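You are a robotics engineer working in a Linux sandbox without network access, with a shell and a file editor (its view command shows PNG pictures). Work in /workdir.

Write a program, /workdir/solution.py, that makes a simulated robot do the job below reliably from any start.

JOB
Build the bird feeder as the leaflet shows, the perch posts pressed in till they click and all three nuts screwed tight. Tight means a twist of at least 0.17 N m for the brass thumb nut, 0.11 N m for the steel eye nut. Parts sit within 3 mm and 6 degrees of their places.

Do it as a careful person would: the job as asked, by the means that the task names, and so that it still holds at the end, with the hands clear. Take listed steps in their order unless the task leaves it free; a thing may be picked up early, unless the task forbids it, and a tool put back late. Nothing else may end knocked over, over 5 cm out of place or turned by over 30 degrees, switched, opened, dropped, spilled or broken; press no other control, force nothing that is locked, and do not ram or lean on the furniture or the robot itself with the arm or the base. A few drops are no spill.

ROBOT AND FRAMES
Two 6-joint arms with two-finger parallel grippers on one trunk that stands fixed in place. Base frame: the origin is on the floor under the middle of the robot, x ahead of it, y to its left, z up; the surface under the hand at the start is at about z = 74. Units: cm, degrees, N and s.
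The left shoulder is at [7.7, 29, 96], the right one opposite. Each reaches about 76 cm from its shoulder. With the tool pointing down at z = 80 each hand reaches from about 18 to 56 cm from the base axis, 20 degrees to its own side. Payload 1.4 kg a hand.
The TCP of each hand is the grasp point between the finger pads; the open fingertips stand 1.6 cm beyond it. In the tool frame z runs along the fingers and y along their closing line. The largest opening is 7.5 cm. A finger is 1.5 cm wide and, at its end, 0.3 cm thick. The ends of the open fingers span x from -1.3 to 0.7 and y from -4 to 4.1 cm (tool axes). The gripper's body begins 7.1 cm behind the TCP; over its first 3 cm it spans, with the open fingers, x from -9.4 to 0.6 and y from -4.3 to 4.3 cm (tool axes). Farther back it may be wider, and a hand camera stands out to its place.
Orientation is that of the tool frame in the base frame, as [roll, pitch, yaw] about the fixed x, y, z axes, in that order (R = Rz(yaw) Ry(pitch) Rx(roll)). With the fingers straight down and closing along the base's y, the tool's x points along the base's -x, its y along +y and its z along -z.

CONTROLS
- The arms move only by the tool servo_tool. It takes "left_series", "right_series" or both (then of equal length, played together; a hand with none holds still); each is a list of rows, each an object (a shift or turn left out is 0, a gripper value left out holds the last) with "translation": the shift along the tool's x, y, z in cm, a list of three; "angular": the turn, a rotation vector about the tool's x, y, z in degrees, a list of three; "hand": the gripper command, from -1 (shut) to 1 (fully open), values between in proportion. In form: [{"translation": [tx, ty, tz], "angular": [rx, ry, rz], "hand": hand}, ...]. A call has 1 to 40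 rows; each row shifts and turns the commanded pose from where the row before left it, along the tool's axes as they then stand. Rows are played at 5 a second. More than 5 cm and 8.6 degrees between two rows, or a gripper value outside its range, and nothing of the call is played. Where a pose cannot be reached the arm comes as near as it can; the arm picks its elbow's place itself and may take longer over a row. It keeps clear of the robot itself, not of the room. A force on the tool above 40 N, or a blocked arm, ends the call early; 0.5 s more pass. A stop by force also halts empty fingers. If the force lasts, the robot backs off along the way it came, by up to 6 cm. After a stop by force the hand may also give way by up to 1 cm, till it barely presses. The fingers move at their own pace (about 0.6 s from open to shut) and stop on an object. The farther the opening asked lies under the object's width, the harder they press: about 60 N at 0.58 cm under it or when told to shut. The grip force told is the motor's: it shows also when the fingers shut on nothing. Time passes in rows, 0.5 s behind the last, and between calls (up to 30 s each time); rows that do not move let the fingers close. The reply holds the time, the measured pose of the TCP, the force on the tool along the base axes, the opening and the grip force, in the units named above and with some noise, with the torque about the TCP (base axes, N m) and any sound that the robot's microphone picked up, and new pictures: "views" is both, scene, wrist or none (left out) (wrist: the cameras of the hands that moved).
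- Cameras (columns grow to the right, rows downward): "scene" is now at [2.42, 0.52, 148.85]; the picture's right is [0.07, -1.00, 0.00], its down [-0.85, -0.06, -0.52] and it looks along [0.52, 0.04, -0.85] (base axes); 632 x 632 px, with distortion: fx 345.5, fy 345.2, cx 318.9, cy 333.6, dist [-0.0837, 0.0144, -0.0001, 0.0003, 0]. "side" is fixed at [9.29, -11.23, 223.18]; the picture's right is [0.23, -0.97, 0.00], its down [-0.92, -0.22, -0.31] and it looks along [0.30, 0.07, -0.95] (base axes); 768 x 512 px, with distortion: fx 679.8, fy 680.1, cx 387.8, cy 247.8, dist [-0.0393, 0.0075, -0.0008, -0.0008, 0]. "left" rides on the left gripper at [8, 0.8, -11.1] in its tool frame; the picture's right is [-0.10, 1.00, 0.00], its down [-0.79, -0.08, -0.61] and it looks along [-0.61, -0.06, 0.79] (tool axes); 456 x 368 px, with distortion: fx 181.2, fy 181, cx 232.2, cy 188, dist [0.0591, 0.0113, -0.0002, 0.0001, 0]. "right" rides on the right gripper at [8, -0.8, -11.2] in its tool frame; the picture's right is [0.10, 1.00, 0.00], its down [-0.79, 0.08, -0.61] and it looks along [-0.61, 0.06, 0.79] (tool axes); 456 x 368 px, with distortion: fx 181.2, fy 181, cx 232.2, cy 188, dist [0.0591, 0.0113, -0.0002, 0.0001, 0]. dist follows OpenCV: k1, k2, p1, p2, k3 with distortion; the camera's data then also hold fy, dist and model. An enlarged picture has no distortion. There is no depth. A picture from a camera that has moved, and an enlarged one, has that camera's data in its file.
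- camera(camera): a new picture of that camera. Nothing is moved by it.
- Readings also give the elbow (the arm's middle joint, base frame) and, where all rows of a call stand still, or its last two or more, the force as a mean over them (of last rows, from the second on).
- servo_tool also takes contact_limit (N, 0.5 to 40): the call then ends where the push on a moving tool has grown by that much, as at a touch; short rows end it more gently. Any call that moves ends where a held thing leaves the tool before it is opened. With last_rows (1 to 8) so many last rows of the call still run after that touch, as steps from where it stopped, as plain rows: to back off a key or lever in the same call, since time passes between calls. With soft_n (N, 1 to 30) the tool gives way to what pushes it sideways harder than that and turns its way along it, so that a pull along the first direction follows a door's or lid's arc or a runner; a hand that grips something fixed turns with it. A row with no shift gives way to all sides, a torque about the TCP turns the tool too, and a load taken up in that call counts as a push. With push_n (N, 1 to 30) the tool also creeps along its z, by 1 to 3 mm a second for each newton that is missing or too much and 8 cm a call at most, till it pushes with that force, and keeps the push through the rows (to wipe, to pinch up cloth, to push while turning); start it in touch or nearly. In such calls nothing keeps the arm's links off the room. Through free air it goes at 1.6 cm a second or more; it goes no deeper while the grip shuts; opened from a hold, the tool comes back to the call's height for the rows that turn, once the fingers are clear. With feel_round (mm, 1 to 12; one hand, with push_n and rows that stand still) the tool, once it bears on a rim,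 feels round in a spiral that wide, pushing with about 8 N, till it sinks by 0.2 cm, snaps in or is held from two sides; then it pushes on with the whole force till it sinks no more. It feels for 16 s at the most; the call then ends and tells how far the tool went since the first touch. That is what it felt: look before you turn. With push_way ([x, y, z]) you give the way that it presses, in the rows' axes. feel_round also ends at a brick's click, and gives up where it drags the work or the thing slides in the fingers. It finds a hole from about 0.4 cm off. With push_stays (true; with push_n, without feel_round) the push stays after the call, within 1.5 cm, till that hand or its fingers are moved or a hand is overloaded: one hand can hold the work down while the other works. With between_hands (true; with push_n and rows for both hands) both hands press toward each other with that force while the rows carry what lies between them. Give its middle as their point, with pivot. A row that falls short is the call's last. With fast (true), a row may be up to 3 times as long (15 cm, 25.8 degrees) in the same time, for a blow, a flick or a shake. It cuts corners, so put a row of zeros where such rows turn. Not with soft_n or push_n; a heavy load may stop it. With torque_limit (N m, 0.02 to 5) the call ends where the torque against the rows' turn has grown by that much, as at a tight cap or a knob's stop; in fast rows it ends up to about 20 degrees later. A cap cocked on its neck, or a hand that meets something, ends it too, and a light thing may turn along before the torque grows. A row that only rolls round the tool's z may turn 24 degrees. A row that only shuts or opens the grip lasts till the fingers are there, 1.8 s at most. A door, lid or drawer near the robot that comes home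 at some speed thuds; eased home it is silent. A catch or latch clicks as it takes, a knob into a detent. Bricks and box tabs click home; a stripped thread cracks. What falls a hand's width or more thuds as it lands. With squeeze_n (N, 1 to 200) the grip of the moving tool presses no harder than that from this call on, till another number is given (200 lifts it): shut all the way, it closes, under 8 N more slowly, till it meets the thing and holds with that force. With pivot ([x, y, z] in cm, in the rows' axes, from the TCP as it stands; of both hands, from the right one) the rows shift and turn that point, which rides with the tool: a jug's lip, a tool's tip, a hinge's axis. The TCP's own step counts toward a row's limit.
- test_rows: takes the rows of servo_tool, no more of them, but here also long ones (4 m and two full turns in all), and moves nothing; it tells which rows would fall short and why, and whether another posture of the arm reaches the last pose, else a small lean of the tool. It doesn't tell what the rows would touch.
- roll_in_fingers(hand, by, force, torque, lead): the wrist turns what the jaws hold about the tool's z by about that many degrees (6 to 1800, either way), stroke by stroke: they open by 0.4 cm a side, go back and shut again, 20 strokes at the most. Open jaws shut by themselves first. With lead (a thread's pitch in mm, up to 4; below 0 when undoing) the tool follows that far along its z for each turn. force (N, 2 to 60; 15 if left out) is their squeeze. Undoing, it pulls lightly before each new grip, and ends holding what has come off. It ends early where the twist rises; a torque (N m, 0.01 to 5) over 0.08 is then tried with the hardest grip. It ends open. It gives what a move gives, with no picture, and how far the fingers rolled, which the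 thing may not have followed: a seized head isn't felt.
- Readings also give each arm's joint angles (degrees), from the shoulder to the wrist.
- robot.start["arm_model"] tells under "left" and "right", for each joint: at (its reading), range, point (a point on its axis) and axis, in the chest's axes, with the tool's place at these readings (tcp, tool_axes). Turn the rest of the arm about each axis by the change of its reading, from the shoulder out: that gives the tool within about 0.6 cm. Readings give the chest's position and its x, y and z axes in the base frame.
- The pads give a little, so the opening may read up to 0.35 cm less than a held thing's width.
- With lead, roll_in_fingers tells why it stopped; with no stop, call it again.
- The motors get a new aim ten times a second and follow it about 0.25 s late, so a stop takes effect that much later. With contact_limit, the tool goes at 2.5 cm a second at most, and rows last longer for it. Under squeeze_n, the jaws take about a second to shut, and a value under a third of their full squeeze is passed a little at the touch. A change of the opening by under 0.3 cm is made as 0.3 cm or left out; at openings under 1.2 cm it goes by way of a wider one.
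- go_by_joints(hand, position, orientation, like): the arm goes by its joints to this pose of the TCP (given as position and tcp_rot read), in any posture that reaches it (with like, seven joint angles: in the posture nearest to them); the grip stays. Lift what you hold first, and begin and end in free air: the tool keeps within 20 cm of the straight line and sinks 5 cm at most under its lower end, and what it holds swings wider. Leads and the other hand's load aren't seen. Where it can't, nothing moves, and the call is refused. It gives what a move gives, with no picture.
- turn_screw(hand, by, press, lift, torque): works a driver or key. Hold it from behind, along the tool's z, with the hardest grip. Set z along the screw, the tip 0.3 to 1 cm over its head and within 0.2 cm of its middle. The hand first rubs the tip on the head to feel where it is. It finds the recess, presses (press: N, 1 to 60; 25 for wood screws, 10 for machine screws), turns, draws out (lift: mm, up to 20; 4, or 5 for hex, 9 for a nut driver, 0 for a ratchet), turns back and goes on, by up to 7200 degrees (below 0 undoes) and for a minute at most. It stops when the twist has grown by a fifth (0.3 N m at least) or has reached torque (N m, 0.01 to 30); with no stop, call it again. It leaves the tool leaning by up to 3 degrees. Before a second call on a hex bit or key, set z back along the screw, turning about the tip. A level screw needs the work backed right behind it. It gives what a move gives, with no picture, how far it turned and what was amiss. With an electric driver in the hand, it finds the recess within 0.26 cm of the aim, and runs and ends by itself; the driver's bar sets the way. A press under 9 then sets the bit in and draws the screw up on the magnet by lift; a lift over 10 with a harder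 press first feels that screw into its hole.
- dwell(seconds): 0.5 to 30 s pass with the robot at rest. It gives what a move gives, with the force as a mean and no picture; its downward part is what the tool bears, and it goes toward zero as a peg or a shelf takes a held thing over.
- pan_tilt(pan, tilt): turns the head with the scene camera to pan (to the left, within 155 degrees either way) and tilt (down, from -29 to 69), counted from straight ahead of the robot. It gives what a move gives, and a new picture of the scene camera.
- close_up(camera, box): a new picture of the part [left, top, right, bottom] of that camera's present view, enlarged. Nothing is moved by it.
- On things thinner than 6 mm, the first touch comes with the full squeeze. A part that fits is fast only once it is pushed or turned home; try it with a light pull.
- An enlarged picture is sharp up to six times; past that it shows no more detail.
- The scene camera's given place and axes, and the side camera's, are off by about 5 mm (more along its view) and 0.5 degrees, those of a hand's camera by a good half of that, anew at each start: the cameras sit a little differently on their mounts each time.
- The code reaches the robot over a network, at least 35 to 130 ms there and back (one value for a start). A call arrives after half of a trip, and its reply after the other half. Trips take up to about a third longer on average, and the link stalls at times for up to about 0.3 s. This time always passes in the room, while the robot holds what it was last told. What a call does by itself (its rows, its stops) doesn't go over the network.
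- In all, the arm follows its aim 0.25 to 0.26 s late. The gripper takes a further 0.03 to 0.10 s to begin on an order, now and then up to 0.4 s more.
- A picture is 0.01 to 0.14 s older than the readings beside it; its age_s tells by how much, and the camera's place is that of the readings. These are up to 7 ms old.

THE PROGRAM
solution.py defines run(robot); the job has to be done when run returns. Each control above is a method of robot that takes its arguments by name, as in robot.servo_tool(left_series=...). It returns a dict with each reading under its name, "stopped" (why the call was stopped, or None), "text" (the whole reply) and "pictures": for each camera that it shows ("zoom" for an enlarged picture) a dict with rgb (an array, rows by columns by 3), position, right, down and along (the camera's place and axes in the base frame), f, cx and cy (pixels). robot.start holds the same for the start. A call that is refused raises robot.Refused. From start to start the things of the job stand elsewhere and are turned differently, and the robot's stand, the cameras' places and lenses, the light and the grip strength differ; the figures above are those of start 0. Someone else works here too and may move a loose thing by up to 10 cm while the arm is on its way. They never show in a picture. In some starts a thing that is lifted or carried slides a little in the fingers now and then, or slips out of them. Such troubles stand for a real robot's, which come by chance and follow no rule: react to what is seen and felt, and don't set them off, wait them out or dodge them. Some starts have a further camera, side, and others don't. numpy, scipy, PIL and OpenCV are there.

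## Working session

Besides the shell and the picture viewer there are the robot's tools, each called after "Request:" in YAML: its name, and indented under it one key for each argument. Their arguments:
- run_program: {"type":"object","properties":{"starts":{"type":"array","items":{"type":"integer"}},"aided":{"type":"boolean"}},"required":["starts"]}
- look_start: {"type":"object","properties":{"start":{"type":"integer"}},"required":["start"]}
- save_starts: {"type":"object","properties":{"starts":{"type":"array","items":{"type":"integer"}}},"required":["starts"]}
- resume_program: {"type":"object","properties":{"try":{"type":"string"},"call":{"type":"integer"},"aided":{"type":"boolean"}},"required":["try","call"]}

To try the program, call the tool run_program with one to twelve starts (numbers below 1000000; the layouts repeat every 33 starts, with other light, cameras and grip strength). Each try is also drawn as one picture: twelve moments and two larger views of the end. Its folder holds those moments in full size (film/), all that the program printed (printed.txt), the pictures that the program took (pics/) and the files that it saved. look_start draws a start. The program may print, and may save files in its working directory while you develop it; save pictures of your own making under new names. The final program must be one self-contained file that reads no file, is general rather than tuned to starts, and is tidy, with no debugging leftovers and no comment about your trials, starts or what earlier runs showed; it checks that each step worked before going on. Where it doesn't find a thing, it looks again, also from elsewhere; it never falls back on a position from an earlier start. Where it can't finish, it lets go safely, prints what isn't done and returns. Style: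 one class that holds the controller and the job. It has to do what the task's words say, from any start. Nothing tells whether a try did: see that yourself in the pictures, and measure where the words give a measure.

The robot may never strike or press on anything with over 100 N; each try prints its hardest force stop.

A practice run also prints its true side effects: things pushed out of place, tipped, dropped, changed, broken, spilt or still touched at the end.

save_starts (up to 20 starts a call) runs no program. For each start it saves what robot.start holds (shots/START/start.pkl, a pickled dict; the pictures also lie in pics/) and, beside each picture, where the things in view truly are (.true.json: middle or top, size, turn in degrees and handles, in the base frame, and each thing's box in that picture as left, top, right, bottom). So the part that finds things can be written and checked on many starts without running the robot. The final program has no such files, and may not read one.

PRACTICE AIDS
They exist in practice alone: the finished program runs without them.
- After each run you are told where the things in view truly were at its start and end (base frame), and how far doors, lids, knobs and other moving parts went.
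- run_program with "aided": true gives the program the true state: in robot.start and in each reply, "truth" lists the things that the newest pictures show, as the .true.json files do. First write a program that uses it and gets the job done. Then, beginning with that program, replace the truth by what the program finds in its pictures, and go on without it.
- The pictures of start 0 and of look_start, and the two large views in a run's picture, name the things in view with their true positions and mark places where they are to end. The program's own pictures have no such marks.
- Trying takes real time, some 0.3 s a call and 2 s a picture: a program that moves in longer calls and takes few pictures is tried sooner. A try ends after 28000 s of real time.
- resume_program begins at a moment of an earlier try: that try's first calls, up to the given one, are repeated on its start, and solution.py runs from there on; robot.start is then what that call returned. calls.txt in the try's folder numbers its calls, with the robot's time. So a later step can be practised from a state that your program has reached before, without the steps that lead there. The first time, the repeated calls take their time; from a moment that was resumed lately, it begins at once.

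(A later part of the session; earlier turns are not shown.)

```bash
cd /workdir && cat src/00_head.py src/10_shapes.py src/15_gripper.py
```

```text
"""Builds the bird feeder of the leaflet with two arms.

Every part has an edge model that is fitted to enlarged pictures.  One Kalman filter joins these
fits: it holds the poses of the parts and cameras and the errors of both arms' readings.  A planner
picks hand, grip and path for each part, and each step is checked by sight and touch.
Lengths are in cm, forces in N; angles are in degrees, but radians inside six-vectors.
"""
import collections
import itertools

import cv2
import numpy as np
from scipy.spatial import ConvexHull
from scipy.spatial.transform import Rotation

TABLE = 74.0
SIDE = {'left': 1, 'right': -1}
OTHER = {'left': 'right', 'right': 'left'}
JOINT_LOW = np.array([-148.0, -88, 2, -88, 2, -118])
JOINT_HIGH = np.array([173.0, 118, 175, 88, 178, 118])
UP = np.array([0.0, 0, 1])
DEG = np.pi / 180


# ---------------------------------------------------------------- poses

def unit(v):
    v = np.asarray(v, float)
    return v / (np.linalg.norm(v, axis=-1, keepdims=True) + 1e-12)


def shift(x=0.0, y=0.0, z=0.0):
    T = np.eye(4)
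    T[:3, 3] = x, y, z
    return T


def turn(axis, degrees):
    """Pose, or array of poses, turned about the axis 0, 1 or 2."""
    a = np.asarray(degrees, float) * DEG
    T = np.zeros(a.shape + (4, 4))
    i, j = (axis + 1) % 3, (axis + 2) % 3
    T[..., axis, axis] = T[..., 3, 3] = 1
    T[..., i, i] = T[..., j, j] = np.cos(a)
    T[..., j, i] = np.sin(a)
    T[..., i, j] = -np.sin(a)
    return T


def frame(R, p):
    T = np.eye(4)
    T[:3, :3], T[:3, 3] = R, p
    return T


def inv(T):
    return np.linalg.inv(T)


def apply(T, P):
    return np.asarray(P, float) @ T[:3, :3].T + T[:3, 3]


def step(d):
    """The pose that a six-vector (shift, rotation vector) stands for."""
    return frame(cv2.Rodrigues(np.array(d[3:], float))[0], d[:3])


def delta(A, B):
    """The six-vector from pose A to pose B, in A's axes."""
    D = inv(A) @ B
    return np.r_[D[:3, 3], Rotation.from_matrix(D[:3, :3]).as_rotvec()]


def apart(A, B):
    """Distance and angle between two poses."""
    d = delta(A, B)
    return np.linalg.norm(d[:3]), np.linalg.norm(d[3:]) / DEG


def adjoint(T):
    R = T[:3, :3]
    return np.block([[R, np.cross(T[:3, 3], R.T).T], [np.zeros((3, 3)), R]])


def spread(place, angle):
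    """Covariance of a six-vector from its standard deviations (one or three each)."""
    return np.diag(np.r_[np.ones(3) * place, np.ones(3) * angle * DEG] ** 2)


def level_spread(T, middle, place, yaw, height=0.04, lean=0.3):
    """Covariance, in its own axes, of a thing at T that may slide and turn on a level surface."""
    A = adjoint(frame(T[:3, :3].T, middle))
    return A @ spread((place, place, height), (lean, lean, yaw)) @ A.T


def heading(v):
    return np.arctan2(v[1], v[0]) / DEG


def tilt(T):
    return np.arccos(np.clip(T[2, 2], -1, 1)) / DEG


def straight(A, B, length=4.0, angle=7.0):
    """Poses on the straight way from A (left out) to B."""
    far, turned = apart(A, B)
    n = max(1, int(np.ceil(max(far / length, turned / angle))))
    d = delta(A, B)
    return [A @ step(d * k / n) for k in range(1, n + 1)]


def nearest_on(line, T):
    """The pose on a line of poses that is nearest to T."""
    dense = [line[0]] + [P for A, B in zip(line, line[1:]) for P in straight(A, B, 0.02, 0.3)]
    return min(dense, key=lambda P: np.linalg.norm(P[:3, 3] - T[:3, 3]) + np.linalg.norm(P[:3, :3] - T[:3, :3]))


def rows(start, way):
    """The servo's rows that lead through some poses."""
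    steps = [delta(A, B) for A, B in zip([start] + list(way), way)]
    return [dict(translation=d[:3].tolist(), angular=(d[3:] / DEG).tolist()) for d in steps]


# ---------------------------------------------------------------- the arm

def links(hand, q):
    """Frames of an arm's six links and of its tool, for one set of joint angles or many."""
    q, s = np.asarray(q, float), SIDE[hand]
    F = [shift(6, 30 * s, 96) @ turn(2, -s * q[..., 0])]
    F.append(F[-1] @ shift(2, 0, 0) @ turn(1, q[..., 1]))
    F.append(F[-1] @ shift(0, 0, 26.4) @ turn(1, q[..., 2]))
    F.append(F[-1] @ shift(-6, 0, 24.5) @ turn(1, q[..., 3]))
    F.append(F[-1] @ shift(0, 0, 7.4) @ turn(0, s * (90 - q[..., 4])))
    F.append(F[-1] @ turn(2, -s * q[..., 5]))
    F.append(F[-1] @ shift(4.39, 0, 16.63))
    return F


def joint_angles(hand, T):
    """Joint angles for one tool pose or many; nan beyond the arm's length."""
    s = SIDE[hand]
    wrist = (T @ [-4.39, 0, -16.63, 1])[..., :3] - [6, 30 * s, 96]
    swing = np.arctan2(wrist[..., 1], wrist[..., 0])
    local = turn(2, -swing / DEG) @ T
    pitch = (np.arctan2(local[..., 0, 2], local[..., 2, 2]) + 1) % (2 * np.pi) - 1
    side = np.arcsin(np.clip(-local[..., 1, 2], -1, 1))
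    out = np.hypot(wrist[..., 0], wrist[..., 1]) - 2 - 7.4 * np.sin(pitch)
    high = wrist[..., 2] - 7.4 * np.cos(pitch)
    upper, fore = 26.4, np.hypot(24.5, 6)
    cosine = (out ** 2 + high ** 2 - upper ** 2 - fore ** 2) / (2 * upper * fore)
    bend = np.arccos(np.where(np.abs(cosine) <= 1, cosine, np.nan))
    shoulder = np.arctan2(out, high) - np.arctan2(fore * np.sin(bend), upper + fore * np.cos(bend))
    elbow = bend + np.arctan2(6, 24.5)
    rest = turn(0, -side / DEG) @ turn(1, -pitch / DEG) @ local
    roll = np.arctan2(rest[..., 1, 0], rest[..., 0, 0])
    return np.stack([-s * swing, shoulder, elbow, pitch - shoulder - elbow,
                     np.pi / 2 - s * side, -s * roll], -1) / DEG


def joint_room(q):
    """Degrees left to the nearest joint stop or to the stretched elbow; negative beyond them."""
    low = np.maximum(JOINT_LOW, [-148, -88, 22, -88, 15, -118])
    high = np.minimum(JOINT_HIGH, [173, 118, 165, 88, 165, 118])
    return np.nan_to_num(np.minimum(q - low, high - q).min(-1), nan=-99)


def joint_twists(hand, F):
    """What one degree of each joint does, as columns of six-vectors in the base frame."""
    s = SIDE[hand]
    axes = [-s * F[0][:3, 2], F[1][:3, 1], F[2][:3, 1], F[3][:3, 1], -s * F[4][:3, 0], -s * F[5][:3, 2]]
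    return np.array([np.r_[np.cross(f[:3, 3], a), a] for f, a in zip(F, axes)]).T * DEG


def joint_loads(hand, F):
    """Torque of the arm's own weight on each joint, N m."""
    twists, load = joint_twists(hand, F) / DEG, np.zeros(6)
    for link, middle, mass in ((1, (0, 0, 13), 1.3), (2, (-4, 0, 12), 0.9), (3, (0, 0, 5), 0.45),
                               (4, (0, 0, 2), 0.4), (5, (0, 0, 6), 0.7)):
        weight = -0.0981 * mass * UP
        load[:link + 1] += (np.r_[weight, np.cross(apply(F[link], middle), weight)] @ twists)[:link + 1]
    return load


# ---------------------------------------------------------------- shapes
# A shape has edges, which pictures are fitted to, and convex solids, which hide and block things.
# An edge sample is: point, tangent, the normals of its two faces, and a radius if it is instead
# the axis of a round body, whose outline then lies that far to one side.

def circle(radius, centre=(0, 0), corners=24):
    a = np.arange(corners) * 2 * np.pi / corners
    return np.c_[np.cos(a), np.sin(a)] * radius + centre


def rectangle(a, b, radius=0.0, centre=(0, 0)):
    corners = []
    for k, (sx, sy) in enumerate(((1, 1), (-1, 1), (-1, -1), (1, -1))):
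        for t in (90 * k + np.linspace(0, 90, 4 if radius else 1)) * DEG:
            corners.append([sx * (a - radius) + radius * np.cos(t), sy * (b - radius) + radius * np.sin(t)])
    return np.array(corners) + centre


def extrude(outline, low, high):
    return np.array([[*p, z] for p in outline for z in (low, high)], float)


def box(x, y, z):
    return np.array(list(itertools.product(x, y, z)), float)


def hull(points, count=14):
    """The main planes round some points, as rows (outward normal, offset)."""
    H = ConvexHull(points)
    a, b, c = points[H.simplices.T]
    planes = []
    for e in H.equations[np.argsort(-np.linalg.norm(np.cross(b - a, c - a), axis=1))]:
        if not any(e[:3] @ p[:3] > 0.97 for p in planes):
            planes.append(np.r_[e[:3], -(points @ e[:3]).max()])
    return np.array((planes + [planes[0]] * count)[:count])


def moved_solids(T, solids, grow=0.0):
    normals = solids[..., :3] @ T[:3, :3].T
    return np.concatenate([normals, (solids[..., 3] - normals @ T[:3, 3] - grow)[..., None]], -1)


def line(a, b, face1, face2, gap, radius=0.0):
    a, b = np.asarray(a, float), np.asarray(b, float)
    n = max(1, int(round(np.linalg.norm(b - a) / gap)))
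    return [np.r_[a + (b - a) * t, unit(b - a), unit(face1), unit(face2), radius] for t in (np.arange(n) + 0.5) / n]


def rim(outline, z, gap, up=1, hole=False):
    """The edge round a top face (a bottom face with up = -1) or round a hole in it."""
    return [e for a, b in zip(outline, np.roll(outline, -1, 0))
            for e in line([*a, z], [*b, z], up * UP, np.array([b[1] - a[1], a[0] - b[0], 0]) * (-1 if hole else 1), gap)]


def prism(outline, low, high, gap, bottom=True):
    outline = np.asarray(outline, float)
    sides = np.roll(outline, -1, 0) - outline
    faces = unit(np.c_[sides[:, 1], -sides[:, 0], np.zeros(len(sides))])
    edges = rim(outline, high, gap) + (rim(outline, low, gap, -1) if bottom else [])
    for k, p in enumerate(outline):
        if faces[k] @ faces[k - 1] < 0.85:
            edges += line([*p, low], [*p, high], faces[k - 1], faces[k], gap)
    return edges


def tube(a, b, radius, gap):
    return line(a, b, np.zeros(3), np.zeros(3), gap, radius) + line(a, b, np.zeros(3), np.zeros(3), gap, -radius)


def moved_edges(T, edges):
    E = np.array(edges)
    return list(np.c_[apply(T, E[:, :3]), (E[:, 3:12].reshape(-1, 3) @ T[:3, :3].T).reshape(-1, 9), E[:, 12]])


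def make_shape(edges, solids, colour=None, shrink=0.06):
    """Solids are given by their corners; they hide their own edges only from `shrink` inside on."""
    solids = [np.asarray(s, float) for s in solids]
    edges = np.array(edges)
    corners = np.vstack(solids)
    return dict(edges=edges, solids=np.array([hull(s) for s in solids]), pieces=solids, corners=corners, colour=colour,
                shrink=shrink, middle=(corners.min(0) + corners.max(0)) / 2, size=np.ptp(corners, axis=0),
                bounds=np.array([box(*zip(s.min(0), s.max(0))) for s in solids]))


ALONG_X = frame([[0, 0, 1], [1, 0, 0], [0, 1, 0]], np.zeros(3))   # turns a y-z profile into a bar along x


def floor_shape(top=1.7, rod=7.4):
    z = top - 0.07
    edges = prism(rectangle(15, 9.5, 1.2), 0, top, 0.5) + rim(rectangle(5.81, 2.08), z, 0.5, hole=True)
    for s in (1, -1):
        for hole in (rectangle(5.81, 2.12, 0, (0, 4.9 * s)), rectangle(0.98, 4.57, 0, (rod * s, 0)),
                     circle(2.18, (11.8 * s, 0)), circle(0.52, (10 * s, 8.2), 12), circle(0.52, (10 * s, -8.2), 12)):
            edges += rim(hole, z, 0.5, hole=True)
    return make_shape(edges, [extrude(rectangle(15, 9.5, 1.2), 0, top)], 'wood', 0.15)


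def pan_shape(a=5.7, b=1.98, high=1.8, corner=0.42):
    walls = [box((-a, a), (s * b, s * (b - 0.1)), (0, high)) for s in (1, -1)]
    walls += [box((s * a, s * (a - 0.1)), (-b, b), (0, high)) for s in (1, -1)]
    return make_shape(prism(rectangle(a, b, corner), 0, high, 0.3),
                      walls + [box((-a, a), (-b, b), (0, 0.12))], 'steel', 0.03)


def wedge_shape(a=5.7, b=1.97, side=1.74, high=3.6):
    profile = [(-b, 0), (b, 0), (b, side), (0, high), (-b, side)]
    return make_shape(moved_edges(ALONG_X, prism(profile, -a, a, 0.3)),
                      [apply(ALONG_X, extrude(profile, -a, a))], 'pale')


def lathe(profile, gap, corners):
    """Edges of a round body from its profile (radius, z), which runs upward with the body on its left."""
    profile, edges = np.array(profile, float), []
    sides = unit(np.diff(profile, axis=0))
    faces = sides[:, ::-1] * [1, -1]
    for (r, low), (R, high) in zip(profile[:-1], profile[1:]):
        if r == R:
            edges += tube((0, 0, low), (0, 0, high), r, gap)
    for (r, z), before, after in zip(profile[1:-1], faces[:-1], faces[1:]):
        if before[0] * after[1] - before[1] * after[0] > 0.6:
            edges += [np.r_[r * c, z, -c[1], c[0], 0, before[0] * c, before[1], after[0] * c, after[1], 0]
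                      for c in circle(1, corners=corners)]
    return edges


def drums(*pieces):
    return [extrude(circle(r, corners=12), low, high) for r, low, high in pieces]


def post_shape(foot=0.495, body=0.797, pin=0.395, low=0.76, high=2.77, top=4.05, bevel=0.06):
    profile = [(0, 0), (foot - bevel, 0), (foot, bevel), (foot, low), (body, low), (body, high), (pin, high),
               (pin, top - bevel), (pin - bevel, top), (0, top)]
    return make_shape(lathe(profile, 0.12, 20), drums((foot, 0, low), (body, low, high), (pin, high, top)), 'green')


def rod_shape(radius=0.3, thread=14.97, top=16.9, bevel=0.11):
    profile = [(0, thread), (radius, thread), (radius, top - bevel), (radius - bevel, top), (0, top)]
    return make_shape(lathe(profile, 0.08, 12), drums((radius, 1.7, top)), 'steel', 0.08)


def cup_shape(foot=2.06, outer=2.41, inner=2.1, low=1.0, ledge=1.7, high=3.0):
    edges = lathe([(0, 0), (foot, 0), (foot, low), (outer, ledge), (outer, high), (0, high)], 0.15, 48)
    return make_shape(edges + rim(circle(inner, corners=36), high, 1, hole=True),
                      drums((foot, 0, ledge), (outer, ledge, high)), 'blue', 0.1)


def thumb_shape(hub=0.9, outer=1.23, low=0.48, high=1.38, hole=0.33):
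    edges = lathe([(0, 0), (hub, 0), (hub, low), (outer, low), (outer, high), (0, high)], 0.15, 36)
    return make_shape(edges + rim(circle(hole, corners=16), high, 1, hole=True),
                      drums((hub, 0, low), (outer, low, high)), 'brass')


def eye_shape(collar=1.0, high=1.11, centre=2.69, ring=1.28, wire=0.33, hole=0.33):
    points = np.insert(circle(ring, (0, centre)), 1, 0, 1)
    edges = lathe([(0, 0), (collar, 0), (collar, high), (0, high)], 0.15, 28) + rim(circle(hole, corners=10), 0, 1, -1, True)
    for a, b in zip(points, np.roll(points, -1, 0)):
        edges += tube(a, b, wire, 1)
    ball = wire * np.vstack([np.eye(3), -np.eye(3), unit(box((-1, 1), (-1, 1), (-1, 1)))])
    solids = [np.vstack([points[k] + ball, points[(k + 3) % 24] + ball]) for k in range(0, 24, 3)]
    return make_shape(edges, solids + drums((collar, 0, high)), 'steel', 0.1)


def strip_shape(a, b, high, corner, holes, radius, colour, stud=None, sunk=0.07):
    """A flat bar with holes along it and perhaps a stud (radius, top) in its middle."""
    edges, solids = prism(rectangle(a, b, corner), 0, high, 0.3), [extrude(rectangle(a, b, corner), 0, high)]
    for x in holes:
        edges += rim(circle(radius, (x, 0), 16), high - sunk, 0.2, hole=True)
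    if stud:
        edges += tube((0, 0, high), (0, 0, stud[1]), stud[0], 0.2)
        solids.append(extrude(circle(stud[0], corners=8), high, stud[1]))
    return make_shape(edges, solids, colour, 0.1)


def rail_shape(a=11.3, b=0.9, high=0.97, corner=0.4, hole=10.0, radius=0.45):
    return strip_shape(a, b, high, corner, (hole, -hole), radius, 'pale')


def bar_shape(a=9.0, b=0.99, high=0.79, corner=0.4, hole=7.4, radius=0.365, stud=0.29, top=1.6):
    return strip_shape(a, b, high, corner, (hole, -hole), radius, 'steel', (stud, top))


def holder_shape(a=8.0, b=1.7, high=1.38, corner=0.4, pitch=4.2, radius=0.585):
    return strip_shape(a, b, high, corner, pitch * np.array([-1.5, -0.5, 0.5, 1.5]), radius, 'drab')


def end_shape(a=0.895, b=4.47, eave=10.42, high=12.5, ridge=1.18, groove=3.39, wide=0.21, stop=3.0, bore=0.355):
    """Its two grooves face +x."""
    profile = [(-b, 0), (b, 0), (b, eave), (ridge, high), (-ridge, high), (-b, eave)]
    edges = moved_edges(ALONG_X, prism(profile, -a, a, 0.4)) + rim(circle(bore, corners=12), high - 0.05, 0.2, hole=True)
    for y, s in itertools.product((groove, -groove), (1, -1)):
        edges += line((a, y + s * wide, stop), (a, y + s * wide, eave + 0.6), (1, 0, 0), (0, -s, 0), 0.4)
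    return make_shape(edges, [apply(ALONG_X, extrude(profile, -a, a))], 'wood', 0.1)


def pane_shape(a=6.9, b=0.15, high=7.6):
    return make_shape(prism(rectangle(a, b), 0, high, 0.3), [box((-a, a), (-b, b), (0, high))], 'glass', 0.04)


def roof_shape(a=10.5, b=7.2, ridge=1.2, top=5.5, under=3.7, thick=0.79, hole=7.4, radius=0.36):
    beam = [(-ridge, under), (ridge, under), (ridge, top), (-ridge, top)]
    slope = np.array([(ridge, under), (b, 0), (b, thick), (ridge, under + thick)])
    edges, solids = prism(beam, -a, a, 0.4), [extrude(beam, -a, a)]
    for profile in (slope, slope[::-1] * [-1, 1]):
        edges += prism(profile, -a, a, 0.5)
        solids.append(extrude(profile, -a, a))
    edges = moved_edges(ALONG_X, edges)
    for x in (hole, -hole):
        edges += rim(circle(radius, (x, 0), 16), top - 0.05, 0.2, hole=True)
    return make_shape(edges, [apply(ALONG_X, s) for s in solids], 'green', 0.08)


def rack_shape(a=12.46, b=5.41, high=1.98, corner=0.58):
    return make_shape(prism(rectangle(a, b, corner), 0, high, 0.4), [extrude(rectangle(a, b, corner), 0, high)], 'drab')



def leaflet_shape(a=21.1, slant=30.3, lean=32):
    """The leaflet on its stand; it faces -x and its lower edge lies on the y axis."""
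    sheet = turn(1, lean) @ ALONG_X
    edges = rim(rectangle(a, slant / 2, 0, (0, slant / 2)), 0, 0.6, -1)
    corners = apply(sheet, box((-a, a), (0, slant), (0,)))
    return make_shape(moved_edges(sheet, edges), [np.vstack([corners, corners * [1, 1, 0]])], 'paper', 0.3)


SHAPES = dict(floor=floor_shape(), pan=pan_shape(), wedge=wedge_shape(), post=post_shape(), rail=rail_shape(),
              cup=cup_shape(), end=end_shape(), pane=pane_shape(), roof=roof_shape(), bar=bar_shape(),
              thumb=thumb_shape(), eye=eye_shape(), rack=rack_shape(), holder=holder_shape(), leaflet=leaflet_shape(),
              rod=rod_shape())
ROUND = ('post', 'cup', 'thumb', 'rod')
NUTS = ('thumb', 'eye')
for _kind, _shape in SHAPES.items():
    _shape['headings'] = 1 if _kind in ROUND else dict(end=360, leaflet=70).get(_kind, 180)

# The ways in which a kind can rest, as turns about its x and y; the first is how it is laid out.
RESTS = dict(pan=[(0, 0), (180, 0), (90, 0)], wedge=[(0, 0), (137, 0), (90, 0)], post=[(90, 0), (0, 0), (180, 0)],
             rail=[(0, 0), (90, 0)], cup=[(0, 0), (180, 0), (90, 0)], pane=[(0, 0), (90, 0)],
             end=[(0, 0), (0, 90), (0, -90), (90, 0)], roof=[(0, 0), (142, 0)], bar=[(0, 0), (131, 0), (90, 0)],
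             thumb=[(0, 0), (180, 0), (90, 0)], eye=[(101, 0), (0, 0)])

# Mean and spread of each material's tones, counted from the table's.
COLOURS = dict(wood=((-0.15, 0.85, 0.0), (0.45, 0.25, 0.11)), pale=((0.05, 0.36, 0.05), (0.45, 0.16, 0.08)),
               brass=((0.1, 0.9, 0.28), (0.5, 0.35, 0.13)), drab=((-0.35, 0.2, 0.0), (0.5, 0.12, 0.06)),
               green=((-0.4, -0.1, 0.48), (0.45, 0.16, 0.2)), blue=((-0.5, -0.9, 0.0), (0.5, 0.35, 0.15)),
               glass=((0.0, -0.22, 0.07), (0.4, 0.14, 0.07)), steel=((0.15, -0.1, 0.0), (0.6, 0.13, 0.07)),
               paper=((0.2, -0.05, 0.0), (0.4, 0.15, 0.08)))


def kind(name):
    return name.split()[0]


def rests(name):
    """The poses of a thing that rests on z = 0 with its middle over the origin."""
    shape, poses = SHAPES[kind(name)], []
    for roll, pitch in RESTS.get(kind(name), [(0, 0)]):
        T = turn(1, pitch) @ turn(0, roll) @ shift(*-shape['middle'])
        poses.append(shift(0, 0, -apply(T, shape['corners'])[:, 2].min()) @ T)
    return poses

# The finger's section, from its tip up: z, the x of its slanted edge, and its thickness.
FINGER = np.array([(1.6, -0.8, 0.29), (0.0, -2.0, 0.58), (-1.05, -2.9, 0.76), (-4.3, -5.8, 2.17), (-6.3, -7.0, 2.7)])
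FINGER_FRONT = 0.6
SIGHT = unit([-8, 0, 12])   # from the hand's camera to the fingertips
FINGER_CORNERS = np.array([(x, y, z) for z, back, thick in FINGER for x in (FINGER_FRONT, back) for y in (0, thick)])
FINGER_SOLIDS = {s: np.array([hull(np.array([(x, s * y, z) for z, back, thick in FINGER[k:k + 3]
                                             for x in (FINGER_FRONT, back) for y in (0, thick)])) for k in (0, 2)])
                 for s in (1, -1)}


def fingers_shape(width=7.5):
    """The outline of the fingers as the hand's camera sees it."""
    edges = []
    for s in (1, -1):
        pad = np.array([(0.5, 0, 1.6), (-0.75, 0, 1.55), (-3.28, 0, -2)]) + [0, s * width / 2, 0]
        back = np.array([(0.6, 0.29, 1.5), (0.57, 0.76, -1.05), (0.53, 2.17, -4.3)]) * [1, s, 1] + [0, s * width / 2, 0]
        for k in (0, 1):
            edges += line(pad[k], pad[k + 1], (0, -s, 0), (-k, 0.3 * s, 1), 0.15)
            edges += line(back[k], back[k + 1], (1, 0, 0), (-1, 0.3 * s, 0), 0.2)
        edges += line((0.6, s * (width / 2 + 0.06), 1.6), (0.6, s * (width / 2 + 0.22), 1.6), (1, 0, 0), UP, 0.04)
    return make_shape(edges, [box((-9.4, 0.6), (-4.3, 4.3), (-8.7, -7.1))])


def gripper_solids(width):
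    """Fingers and their carriage in the tool frame, for what they hide."""
    reach = max(4.4, width / 2 + 2.7)
    return np.concatenate([moved_solids(shift(0, s * width / 2, 0), FINGER_SOLIDS[s]) for s in (1, -1)]
                          + [[hull(box((-9.4, 0.7), (-reach, reach), (-8.8, -6.1)))]])


def finger_balls():
    """Both shut fingers as balls (x, y, z, radius) in the tool frame."""
    balls = []
    for z in (1.45, 0.9, 0.3, -0.4, -1.2, -2.1, -3.1, -4.2, -5.3):
        back, thick = (np.interp(-z, -FINGER[:, 0], FINGER[:, k]) for k in (1, 2))
        r = thick / 2
        for x in np.linspace(FINGER_FRONT - r, back + r, 3 + (z < 0) + (z < -1)):
            balls += [(x, s * r, z, r) for s in (1, -1)]
    return np.array(balls)


FINGER_BALLS = finger_balls()
CARRIAGE_BALLS = np.array([(x, y, -7.4, 1.2) for x in np.linspace(-8.3, -0.5, 6) for y in np.linspace(-3.2, 3.2, 6)])
MOTOR_BALLS = {hand: np.array([(-4.4, 0, z, 3.0) for z in (-10.5, -12.5, -14.5)] + [(-7.5, y, -10.0, 1.3) for y in (-0.7, 0.7)]
                              + [(x, s * 0.065 * (x + 4.4), -12.3, 0.55) for x in np.arange(-1, 8, 0.9)]
                              + [(8.65, s * 0.85, -11.9, 1.55)]) for hand, s in SIDE.items()}


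def carried(T, balls, sideways=None):
    """Where some balls are at each of many poses, perhaps shifted along the poses' y."""
    P = balls[:, :3] @ T[:, :3, :3].transpose(0, 2, 1) + T[:, None, :3, 3]
    return P if sideways is None else P + sideways[..., None] * T[:, None, :3, 1]


ARM_BALLS = {2: np.array([(0, 0, 0, 5.0)] + [(-6, 0, z, 4.2) for z in (5, 10, 15, 20)]),
             3: np.array([(0, 0, 0, 4.6), (-3.5, 0, 3, 3.8), (-5.5, 0, 7.4, 3.8), (-2, 0, 7.4, 3.8), (0.5, 0, 7.4, 3.4)]),
             1: np.array([(0, 0, z, 4.6) for z in (15, 20)])}

ARM_SOLIDS = {1: np.array([hull(box((-5, 5), (-5.5, 5.5), (-5, 32)))]),
              2: np.array([hull(box((-10.5, 4), (-5, 5), (-5, 29)))]),
              3: np.array([hull(box((-9.5, 4.5), (-4.5, 4.5), (-4.5, 11.5)))]),
              6: np.array([hull(box((-8.8, -1), (-3.4, 3.4), (-15, -8))), hull(box((-1, 10.3), (-2.2, 2.2), (-13.6, -10.3)))])}
PLATE = box((-20, 16.2), (-45, 45), (79.5, 86.2))    # the arms' mounting plate
PLATE_SOLID = np.array([hull(PLATE)])

ROBOT_BOXES = [PLATE + [0.6, 0, 0], box((-20, 6), (-9, 9), (86, 160))] + [box((0, 12), (24 * s, 36 * s), (86, 101)) for s in (1, -1)]
ROBOT_BOXES += [box((-50, 120), (68 * s, 90 * s), (0, 200)) for s in (1, -1)]    # the arms stay over the table
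ARM_BOXES = [(1, box((-5, 5), (-5.5, 5.5), (-5, 32))), (2, box((-10.5, 4), (-5, 5), (-5, 29))),
             (3, box((-9.5, 4.5), (-4.5, 4.5), (-4.5, 11.5))), (6, box((-9.5, 10.3), (-6.5, 6.5), (-15, 1.6)))]
SWEEP = np.array([0.8, 0.8, 0.6, 0.4, 0.3, 0.2])   # cm that a degree of each joint moves the hand, at most


def gaps(P, radii, obstacles):
    """For each row of ball centres, the least gap (up to 3 cm) to the table and to some obstacles."""
    least = np.minimum((P[..., 2] - radii).min(1) - TABLE, 3)
    low, high = (P - radii[:, None]).min(1) - 3, (P + radii[:, None]).max(1) + 3
    for a, b, planes, name in obstacles:
        rows = np.flatnonzero((low < b).all(1) & (high > a).all(1))
        if len(rows):
            near = np.maximum(a - P[rows], P[rows] - b).max(2) - radii
            i, j = np.nonzero(near < least[rows, None])
            depth = (P[rows[i], j] @ planes[:, :3].T + planes[:, 3]).max(1) - radii[j]
            np.minimum.at(least, rows[i], np.maximum(depth, near[i, j]))
    return least


def branch(node):
    while node:
        yield node[0]
        node = node[1]


def shortened(path, is_free, rng):
    """Cuts corners off a path wherever the cut is free."""
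    for _ in range(14):
        if len(path) > 2:
            i, j = sorted(rng.choice(len(path) - 1, 2, replace=False))
            a, b = (path[k] + (path[k + 1] - path[k]) * rng.random() for k in (i, j))
            if is_free(a, b):
                path = path[:i + 1] + [a, b] + path[j + 1:]
    for i in range(len(path) - 2, 0, -1):
        if is_free(path[i - 1], path[i + 1]):
            del path[i]
    return path
```

```bash
cd /workdir && cat src/20_fit.py src/25_find.py src/27_grips.py
```

```text
# ---------------------------------------------------------------- fitting shapes to pictures
# Poses here are those of a thing in the camera's frame; pictures are free of distortion.

NOTHING = np.zeros((0, 14, 4))


def camera_pose(picture):
    u, _, v = np.linalg.svd(np.c_[picture['right'], picture['down'], picture['along']])
    return frame(u @ v, picture['position'])


def pixels(picture, P):
    ray = P[..., :2] / np.maximum(P[..., 2:], 0.5)
    if 'dist' in picture:
        r2 = np.minimum((ray ** 2).sum(-1, keepdims=True), 4)
        ray = ray * (1 + picture['dist'][0] * r2 + picture['dist'][1] * r2 ** 2)
    return ray * picture['f'] + [picture['cx'], picture['cy']]


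def hidden(P, solids):
    """Which points have a solid between them and the origin."""
    if not len(solids) or not len(P):
        return np.zeros(len(P), bool)
    S = solids.astype(np.float32)
    rate = (P.astype(np.float32) @ S[..., :3].reshape(-1, 3).T).reshape(len(P), *S.shape[:2])
    rate[np.abs(rate) < 1e-6] = 1e-6
    t = -S[..., 3] / rate
    enter, leave = np.where(rate < 0, t, -np.inf).max(2), np.where(rate > 0, t, np.inf).min(2)
    return ((enter < leave) & (enter < 1) & (leave > 0)).any(1)


def visible_edges(picture, shape, T, others):
    """Edge points in sight, their normals in the picture, which are on the outline, and their rows."""
    E = shape['edges']
    sight = unit(E[:, :3] - inv(T)[:3, 3])
    across = unit(np.cross(E[:, 3:6], sight))
    P = E[:, :3] + across * E[:, 12:]
    facing = -np.einsum('nfk,nk->nf', E[:, 6:12].reshape(-1, 2, 3), sight)
    round_body = E[:, 12] != 0
    C = apply(T, P)
    uv = pixels(picture, C)
    size = np.array(picture['rgb'].shape[1::-1])
    i = np.flatnonzero((round_body | (facing.max(1) > 0.08)) & (C[:, 2] > 2) & (uv > 3).all(1) & (uv < size - 4).all(1)
                       & (np.abs((E[:, 3:6] * sight).sum(1)) < 0.97))
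    i = i[~hidden(C[i], np.concatenate([moved_solids(T, shape['solids'], -shape['shrink']), others]))]
    outward = across[i] * np.sign(E[i, 12:] + ((E[i, 6:9] + E[i, 9:12]) * across[i]).sum(1, keepdims=True))
    along = unit(pixels(picture, apply(T, P[i] + 0.01 * E[i, 3:6])) - uv[i])
    normals = along[:, ::-1] * [-1, 1]
    normals *= np.where((normals * (pixels(picture, apply(T, P[i] + 0.01 * outward)) - uv[i])).sum(1) < 0, -1, 1)[:, None]
    return P[i], normals, (round_body | (facing.min(1) < 0))[i], i


def pixel_rates(picture, T, P):
    """How the points' pixels move with the six-vector of the pose."""
    C = apply(T, P)
    A = np.zeros((len(P), 2, 3))
    A[:, 0, 0] = A[:, 1, 1] = picture['f'] / C[:, 2]
    A[:, :, 2] = -picture['f'] * C[:, :2] / C[:, 2:] ** 2
    A = A @ T[:3, :3]
    return np.concatenate([A, np.cross(P[:, None], A)], 2)


def tones(picture):
    """Log brightness, red against blue, and green against both."""
    if 'tones' not in picture:
        g = np.log(cv2.GaussianBlur(picture['rgb'].astype(np.float32), (0, 0), 0.7) + 25)
        picture['tones'] = np.dstack([g.mean(2), 1.5 * (g[..., 0] - g[..., 2]), 2 * g[..., 1] - g[..., 0] - g[..., 2]])
    return picture['tones']


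def edge_maps(picture, level):
    """Edge strength (0 to 1) for eight directions, in a picture made `level` times smaller."""
    if level not in picture:
        small = cv2.resize(tones(picture), None, fx=1 / level, fy=1 / level, interpolation=cv2.INTER_AREA)
        gx, gy = cv2.Sobel(small, cv2.CV_32F, 1, 0) / 4, cv2.Sobel(small, cv2.CV_32F, 0, 1) / 4
        a, b = (gx * gx - gy * gy).sum(2), 2 * (gx * gy).sum(2)
        power = [np.maximum(a * float(np.cos(t)) + b * float(np.sin(t)), 0) for t in np.arange(8) * np.pi / 4]
        picture[level] = np.array([cv2.GaussianBlur(e / (e + 0.02), (0, 0), 0.8) for e in power])
    return picture[level]


def rough_poses(picture, shape, T, cov, others, rng):
    """The few best poses within the covariance, by an annealed random search."""
    P, normals = visible_edges(picture, shape, T, others)[:2]
    if len(P) < 8:
        return [T]
    some = rng.permutation(len(P))[:160]
    P, normals = P[some], normals[some]
    J = pixel_rates(picture, T, P)
    H = np.einsum('nai,naj->ij', J, J) / len(P)
    doubt = np.sqrt(np.trace(H @ cov))
    if doubt < 2:
        return [T]
    uv = pixels(picture, apply(T, P))
    way = np.round(np.arctan2(normals[:, 1], normals[:, 0]) * 8 / np.pi).astype(int) % 8
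    prior, best, scatter = np.linalg.inv(cov), np.zeros((1, 6)), 1.5 * cov
    for level in [n for n in (8, 4, 2) if n < max(doubt / 3, 2.1)]:
        maps = edge_maps(picture, level)
        for narrow in (1.0, 0.6):
            tried = np.repeat(best, 900 // len(best), 0)
            tried = np.vstack([best, tried + rng.multivariate_normal(np.zeros(6), scatter, len(tried), check_valid='ignore')])
            at = ((uv.ravel() + tried @ J.reshape(-1, 6).T).reshape(len(tried), -1, 2) + 0.5) / level
            at = np.clip(at, 0, np.array(maps.shape[:0:-1]) - 1).astype(np.int32)
            score = maps[way, at[..., 1], at[..., 0]].mean(1) - 0.004 * ((tried @ prior) * tried).sum(1)
            best = tried[np.argsort(-score)[:30]]
            scatter = np.linalg.inv(prior + H / (level * narrow) ** 2)
    distinct = []
    for d in best:
        if all((d - e) @ H @ (d - e) > 16 for e in distinct):
            distinct.append(d)
    return [T @ step(d) for d in distinct[:3]] + [T]


def sample(image, uv):
    uv = uv.astype(np.float32)
    return cv2.remap(image, uv[..., 0], uv[..., 1], cv2.INTER_LINEAR, borderMode=cv2.BORDER_REPLICATE)


def edge_peaks(picture, uv, normals, reach):
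    """Offsets and strengths (0 to 1) of the edges that cross each normal."""
    across = normals[:, None] * np.arange(-reach - 2, reach + 3)[:, None]
    along = normals[:, ::-1] * [-1, 1]
    strip = sum(sample(tones(picture), (uv + along * k)[:, None] + across) for k in (-1.5, 0, 1.5)) / 3
    g = np.linalg.norm(strip[:, 2:] - strip[:, :-2], axis=2)
    a, b, c = g[:, :-2], g[:, 1:-1], g[:, 2:]
    peak = (b >= a) & (b > c)
    offsets = np.arange(-reach, reach + 1) + np.where(peak, 0.5 * (a - c) / np.minimum(a - 2 * b + c, -1e-6), 0)
    return offsets, np.where(peak, b * b / (b * b + 0.012), 0)


def refine_pose(picture, shape, T, expected, cov, others, widths=(4, 2, 1)):
    """Draws the edges onto the picture's.  Gives the pose, how well it fits, and what the picture
    alone says about it (information matrix and vector)."""
    prior = np.linalg.inv(cov)
    for width in widths:
        P, normals, outline, _ = visible_edges(picture, shape, T, others)
        if len(P) < 8:
            return dict(pose=T, score=0.0, count=len(P))
        C = apply(T, P)
        J = np.einsum('na,nai->ni', normals, pixel_rates(picture, T, P))
        fuzz = max(1.0, 0.02 * picture['f'] / np.median(C[:, 2]))
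        width = max(width, fuzz)
        offsets, strength = edge_peaks(picture, pixels(picture, C), normals, int(3 * width + 1))
        d, off = np.zeros(6), delta(expected, T)
        for _ in range(6):
            w = strength * np.exp(-0.5 * ((offsets - (J @ d)[:, None]) / width) ** 2)
            total = w.sum(1)
            aim = (w * offsets).sum(1) / (total + 1e-9)
            weight = min(1, 40 / len(P)) / (0.6 * width) ** 2 * total / (total + 0.25)
            H, b = (J.T * weight) @ J, J.T @ (weight * aim)
            d = np.linalg.solve(H + prior, b - prior @ off)
        T = T @ step(d)
    off = delta(expected, T)
    return dict(pose=T, score=w.max(1).mean(), count=len(P), info=H, pull=b - H @ d, odd=off @ prior @ off,
                inside=(pixels(picture, C) - (2 + 4 * fuzz) * normals)[outline | ~outline.any()])


def fit_pose(picture, shape, T, cov, others, rng):
    fits = [refine_pose(picture, shape, start, T, cov, others) for start in rough_poses(picture, shape, T, cov, others, rng)]
    return max(fits, key=lambda f: f['score'] - 0.002 * f.get('odd', 0))



# ---------------------------------------------------------------- finding shapes in pictures

def endless(picture):
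    """A picture's camera without the picture's borders."""
    return dict(f=picture['f'], rgb=np.broadcast_to(0, (40000, 40000, 3)), cx=20000, cy=20000)


def mosaic(whole, tiles):
    """Pastes enlarged pictures over one that was taken from the same place and shows them all."""
    f = min(tile['f'] for tile in tiles)
    k = f / whole['f']
    size = tuple(int(n * k) for n in whole['rgb'].shape[1::-1])
    joined = dict(rgb=np.zeros(size[::-1] + (3,), np.uint8), f=f, cx=k * whole['cx'], cy=k * whole['cy'], camera=whole['camera'])
    for t in [whole] + tiles:
        k = f / t['f']
        M = np.array([[k, 0, joined['cx'] - k * t['cx']], [0, k, joined['cy'] - k * t['cy']]])
        cv2.warpAffine(t['rgb'], M, size, joined['rgb'], cv2.INTER_LINEAR, cv2.BORDER_REPLICATE if t is whole else cv2.BORDER_TRANSPARENT)
    return joined


def ground(picture, view, uv, z):
    """Where the rays of some pixels meet a level plane; `view` is the camera's pose."""
    uv = np.asarray(uv, float)
    ray = np.concatenate([(uv - [picture['cx'], picture['cy']]) / picture['f'], np.ones(uv.shape[:-1] + (1,))], -1)
    ray = ray @ view[:3, :3].T
    return view[:3, 3] + ray * (z - view[2, 3]) / np.minimum(ray[..., 2:], -1e-3)


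def likeness(relative_tones, colour):
    mean, deviation = np.array(COLOURS[colour], np.float32)
    return np.exp(-0.125 * (((relative_tones - mean) / deviation) ** 2).sum(-1) ** 2)


def standing_out(picture, scale):
    """Where a picture (`scale` pixels to the cm) has sharp edges or is brighter than its surroundings."""
    bright = tones(picture)[..., 0]
    coarse = cv2.resize(bright, None, fx=2 / scale, fy=2 / scale, interpolation=cv2.INTER_AREA)
    round_about = cv2.medianBlur(np.uint8(80 * (coarse - 3)), 21) / np.float32(80) + 3
    sharp = np.abs(bright - cv2.GaussianBlur(bright, (0, 0), 0.15 * scale)) > 0.07
    found = cv2.medianBlur(np.uint8(sharp | (bright > cv2.resize(round_about, bright.shape[::-1]) + 0.17)), 3)
    return cv2.morphologyEx(found, cv2.MORPH_CLOSE, np.ones((int(0.7 * scale) | 1,) * 2, np.uint8))


def blot(mask, picture, P, value=0, grow=0):
    """Paints the outline of some points (camera frame) into a mask."""
    if (P[:, 2] > 1).any():
        outline = cv2.convexHull(np.clip(pixels(picture, P), -9000, 9000).astype(np.int32))
        cv2.fillConvexPoly(mask, outline, value)
        cv2.polylines(mask, [outline], True, value, 1 + 2 * int(grow))


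def patches(mask, join):
    """Area and box (left, top, right, bottom) of a mask's patches, the largest first."""
    joined = cv2.dilate(mask.astype(np.uint8), np.ones((2 * join + 1,) * 2, np.uint8))
    count, labels, stats, _ = cv2.connectedComponentsWithStats(joined)
    areas = np.bincount(labels[mask], minlength=count)
    return [(areas[k], np.r_[stats[k, :2], stats[k, :2] + stats[k, 2:4]]) for k in 1 + np.argsort(-areas[1:])]


def match_shape(picture, view, shape, rest_poses, window, like, free):
    """Tries a shape at all headings and places in a window.  Gives (score, pose in the room), the best first."""
    middle = ground(picture, view, (window[:2] + window[2:]) / 2, TABLE + apply(rest_poses[0], shape['middle'])[2])
    scale = picture['f'] / apply(inv(view), middle)[2]
    radius = scale * np.linalg.norm(shape['size']) / 2
    level = int(np.clip(2 ** np.round(np.log2(radius ** 0.5 / 2.6)), 1, 8))
    pad = int(1.5 * radius / level) + 3
    low, high = (window[:2] // level).astype(int), (window[2:] // level).astype(int) + 1

    def cut(image, outside):
        image = np.pad(image[max(low[1] - pad, 0):high[1] + pad, max(low[0] - pad, 0):high[0] + pad],
                       [(max(pad - low[1], 0), 2 * pad), (max(pad - low[0], 0), 2 * pad)], constant_values=outside)
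        return np.lib.stride_tricks.sliding_window_view(image, (high - low)[::-1])

    def small(image):
        return cv2.resize(image.astype(np.float32), None, fx=1 / level, fy=1 / level, interpolation=cv2.INTER_AREA)

    known = small(free)
    edges = [cut(m * known + 0.25 * (1 - known), 0.25) for m in edge_maps(picture, level)]
    colour = cut(small(like) * known + 0.4 * (1 - known), 0.4)
    centre, found = pixels(picture, apply(inv(view), middle)), []
    for rest in rest_poses:
        upright = np.hypot(*rest[2, :2]) < 0.01
        span = shape['headings'] if upright else 360
        for yaw in np.linspace(-span / 2, span / 2, int(np.ceil(span * DEG * radius / (2.0 * level))), endpoint=False):
            T = shift(middle[0], middle[1], TABLE) @ turn(2, yaw) @ rest
            P, normals, outline, _ = visible_edges(endless(picture), shape, inv(view) @ T, NOTHING)
            if outline.sum() < 12:
                continue
            some = np.unique(np.linspace(0, len(P) - 1, 110).astype(int))
            at = (pixels(picture, apply(inv(view) @ T, P[some])) - centre) / level + pad
            normals, outline = normals[some], outline[some]
            ways = np.round(np.arctan2(normals[:, 1], normals[:, 0]) * 8 / np.pi).astype(int) % 8
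            score = sum(edges[w][v, u] for w, (u, v) in zip(ways, np.clip(np.round(at), 0, 2 * pad).astype(int))) / len(some)
            inside = (at - 1.3 * normals - pad) * np.resize([1, 1, 0.5], len(at))[:, None] + pad
            for points, weight in ((inside, 0.4), (at + 2.5 * normals, -0.2)):
                points = np.clip(np.round(points[outline][::2]), 0, 2 * pad).astype(int)
                score += weight * sum(colour[v, u] for u, v in points) / len(points)
            best = np.unravel_index(score.argmax(), score.shape)
            place = ground(picture, view, (low + best[::-1] + 0.5) * level - 0.5, middle[2])
            found.append((score[best], shift(*(place - middle)) @ T))
    return sorted(found, key=lambda f: -f[0])


# ---------------------------------------------------------------- grips and places

def along(offsets, z, width, penalty):
    return [((u * s, 0, z), 1, width, penalty * u) for u in offsets for s in ((1, -1) if u else (1,))]


# Where each kind may be pinched: point, closing axis, width, and how much worse that is than the best.
GRIPS = dict(pan=along((0, 2, 3.5, 4.7), 1.45, 3.96, 0.1) + [((u, 0, 1.3), 0, 0.15, 1.6) for u in (5.63, -5.63)]
             + [((0, v, 1.3), 1, 0.15, 2.0) for v in (1.91, -1.91)],
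             wedge=along((0, 2, 3.5, 4.7), 1.35, 3.94, 0.12),
             post=[((0, 0, z), 0, 1.59, 0) for z in (1.75, 2.1)] + [((0, 0, 2.03), 2, 4.05, 0.6)],
             rail=along((0, 2.5, 5), 0.6, 1.8, 0.15), cup=[((0, 0, 2.35), 0, 4.82, 0)],
             roof=along((0, 2, 4.5), 5.15, 2.4, 0.5), bar=along((0, 2.5, 4.5), 0.5, 1.98, 0.15),
             end=[((0, 0, 11.3), 0, 1.79, 0)] + [((0, y, 10), 0, 1.79, 0.2) for y in (2.6, -2.6)],
             pane=along((0, 2.5, 4.5), 6.8, 0.3, 0.12), thumb=[((0, 0, 0.95), 0, 2.46, 0)],
             eye=[((0, 0, 3.2), 1, 0.66, 0), ((0, 0, 2.69), 0, 3.22, 0.3), ((0, 0, 0.6), 0, 2.0, 0.5)])

# Points of the pads (x, z) that may take the pinch, the best first, and what each costs.
PAD = np.array([(-0.1, 0.2), (-0.1, 0.5), (-0.1, 0.8), (0.2, 0.8), (-0.5, 0.8), (-0.1, 1.05), (0.2, 1.05), (-0.45, 1.05),
                (-0.1, 1.25), (0.25, 1.25), (-0.45, 1.25), (0.35, 1.38)])
PAD_COST = 0.8 * PAD[:, 1] + 0.5 * np.abs(PAD[:, 0] + 0.1) + 3 * np.maximum(PAD[:, 1] - 1.1, 0)


def fitting(poses, keep_above, rises, x=0.0, y=0.0):
    return Fitting(poses, keep_above, rises, np.unique([(x, y, 0), (-x, -y, 0)], axis=0))


# For each kind: its places on the floor, the height on the part that fingers must stay above there,
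# the heights above the place at which it meets a hole, rod or groove, and its points that meet them.
Fitting = collections.namedtuple('Fitting', 'poses keep_above rises feet')
PLACES = dict(pan=fitting([shift(0, v, 0.97) for v in (4.9, -4.9)], 0.8, [0.73], 5.7),
              wedge=fitting([shift(0, 0, 0.97)], 0.8, [0.73], 5.7),
              post=fitting([shift(u, v, 0.97) for u in (10, -10) for v in (8.2, -8.2)], 0.78, [0.73]),
              rail=fitting([shift(0, v, 3.74) for v in (8.2, -8.2)], 0, [1.28], 10),
              cup=fitting([shift(u, 0, 0.97) for u in (11.8, -11.8)], 0.8, [0.73]),
              end=fitting([turn(2, a) @ shift(-7.4, 0, 0.97) for a in (0, 180)], 1.4, [15.93, 0.73], 0, 4.4),
              pane=fitting([shift(0, v, 3.97) for v in (3.39, -3.39)], 1.4, [8.0], 6.9),
              roof=fitting([shift(0, 0, 9.77)], 4.45, [3.43], 7.4), bar=fitting([shift(0, 0, 15.27)], 0, [1.63], 7.4),
              thumb=fitting([shift(u, 0, 16.06) for u in (7.4, -7.4)], 0, [0.84]), eye=fitting([shift(0, 0, 16.06)], 0, [0.8]))


def alike(name):
    """The turns that leave a thing looking the same."""
    return turn(2, np.arange(0, 360, 15 if kind(name) in ROUND else SHAPES[kind(name)]['headings']))


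def grasps(name, planes):
    """Tool poses in a part's frame, each as deep as some planes (normal, height) under the fingers allow;
    with their widths and costs."""
    found = []
    for point, axis, width, cost in GRIPS[kind(name)]:
        y, z = np.eye(3)[axis], -np.eye(3)[2 if axis < 2 else 0]
        sides = turn(0, [0, 180]) if axis == 2 else alike(name) if kind(name) in ROUND else turn(2, [0, 180])
        G = (shift(*point) @ sides @ frame(np.c_[np.cross(y, z), y, z], np.zeros(3)))[:, None] @ turn(1, np.arange(0, 360, 5))
        G = G.reshape(-1, 1, 4, 4) @ np.array([shift(-x, 0, -z) for x, z in PAD])
        fine = np.ones(G.shape[:2], bool)
        for normal, height in planes:
            lowest = (carried(G.reshape(-1, 4, 4), FINGER_CORNERS * [1, 0, 1]) @ normal).min(1).reshape(fine.shape)
            fine &= (lowest > height + 0.13) & (G[..., :3, 2] @ normal < -0.4) & (np.abs(G[..., :3, 1] @ normal) < 0.13)
        costs = np.where(fine, cost + PAD_COST, np.inf)
        found += [(g[c.argmin()], width, c.min()) for g, c in zip(G, costs) if c.min() < np.inf]
    return [np.array(column) for column in zip(*found)] or [np.zeros((0, 4, 4)), np.zeros(0), np.zeros(0)]


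def slanted(T, widths, pinch_height, skews, tips):
    """Tool poses turned about the vertical and tipped sideways against their grasps, which a light part
    follows as the fingers shut; with the openings that they need and their costs."""
    skew, tip = (a.ravel() for a in np.meshgrid(skews, tips))
    facing = turn(2, heading(T[:, :3, 1].T) - 90)
    facing[:, :3, 3] = carried(T, np.array([[0, 0, 1.0]]))[:, 0]
    S = facing[:, None] @ turn(2, skew) @ turn(0, tip) @ (inv(facing) @ T)[:, None]
    a, b = np.abs(skew) * DEG, np.abs(tip) * DEG
    openings = np.minimum(widths[:, None] / np.cos(a) / np.cos(b) + 2.0 * np.tan(a) + 1.1, 7.5)
    lowest = (S[..., 2, :3] @ (FINGER_CORNERS * [1, 0, 1]).T).min(-1) + S[..., 2, 3]
    rise = np.maximum(TABLE + 0.12 - lowest + np.abs(S[..., 2, 1]) * (openings / 2 + 0.3), 0) * (b > 0)
    S[..., 2, 3] += rise
    catches = (b == 0) | (lowest + rise < pinch_height - 0.15)
    return S, openings, np.where(catches, 3.5 * a + 8 * b + (a + b > 0), np.inf)


def ground_under(T, height=TABLE):
    """A level plane of the room as (normal, height) in the frame of a thing at T."""
    return T[2, :3], height - T[2, 3]
```

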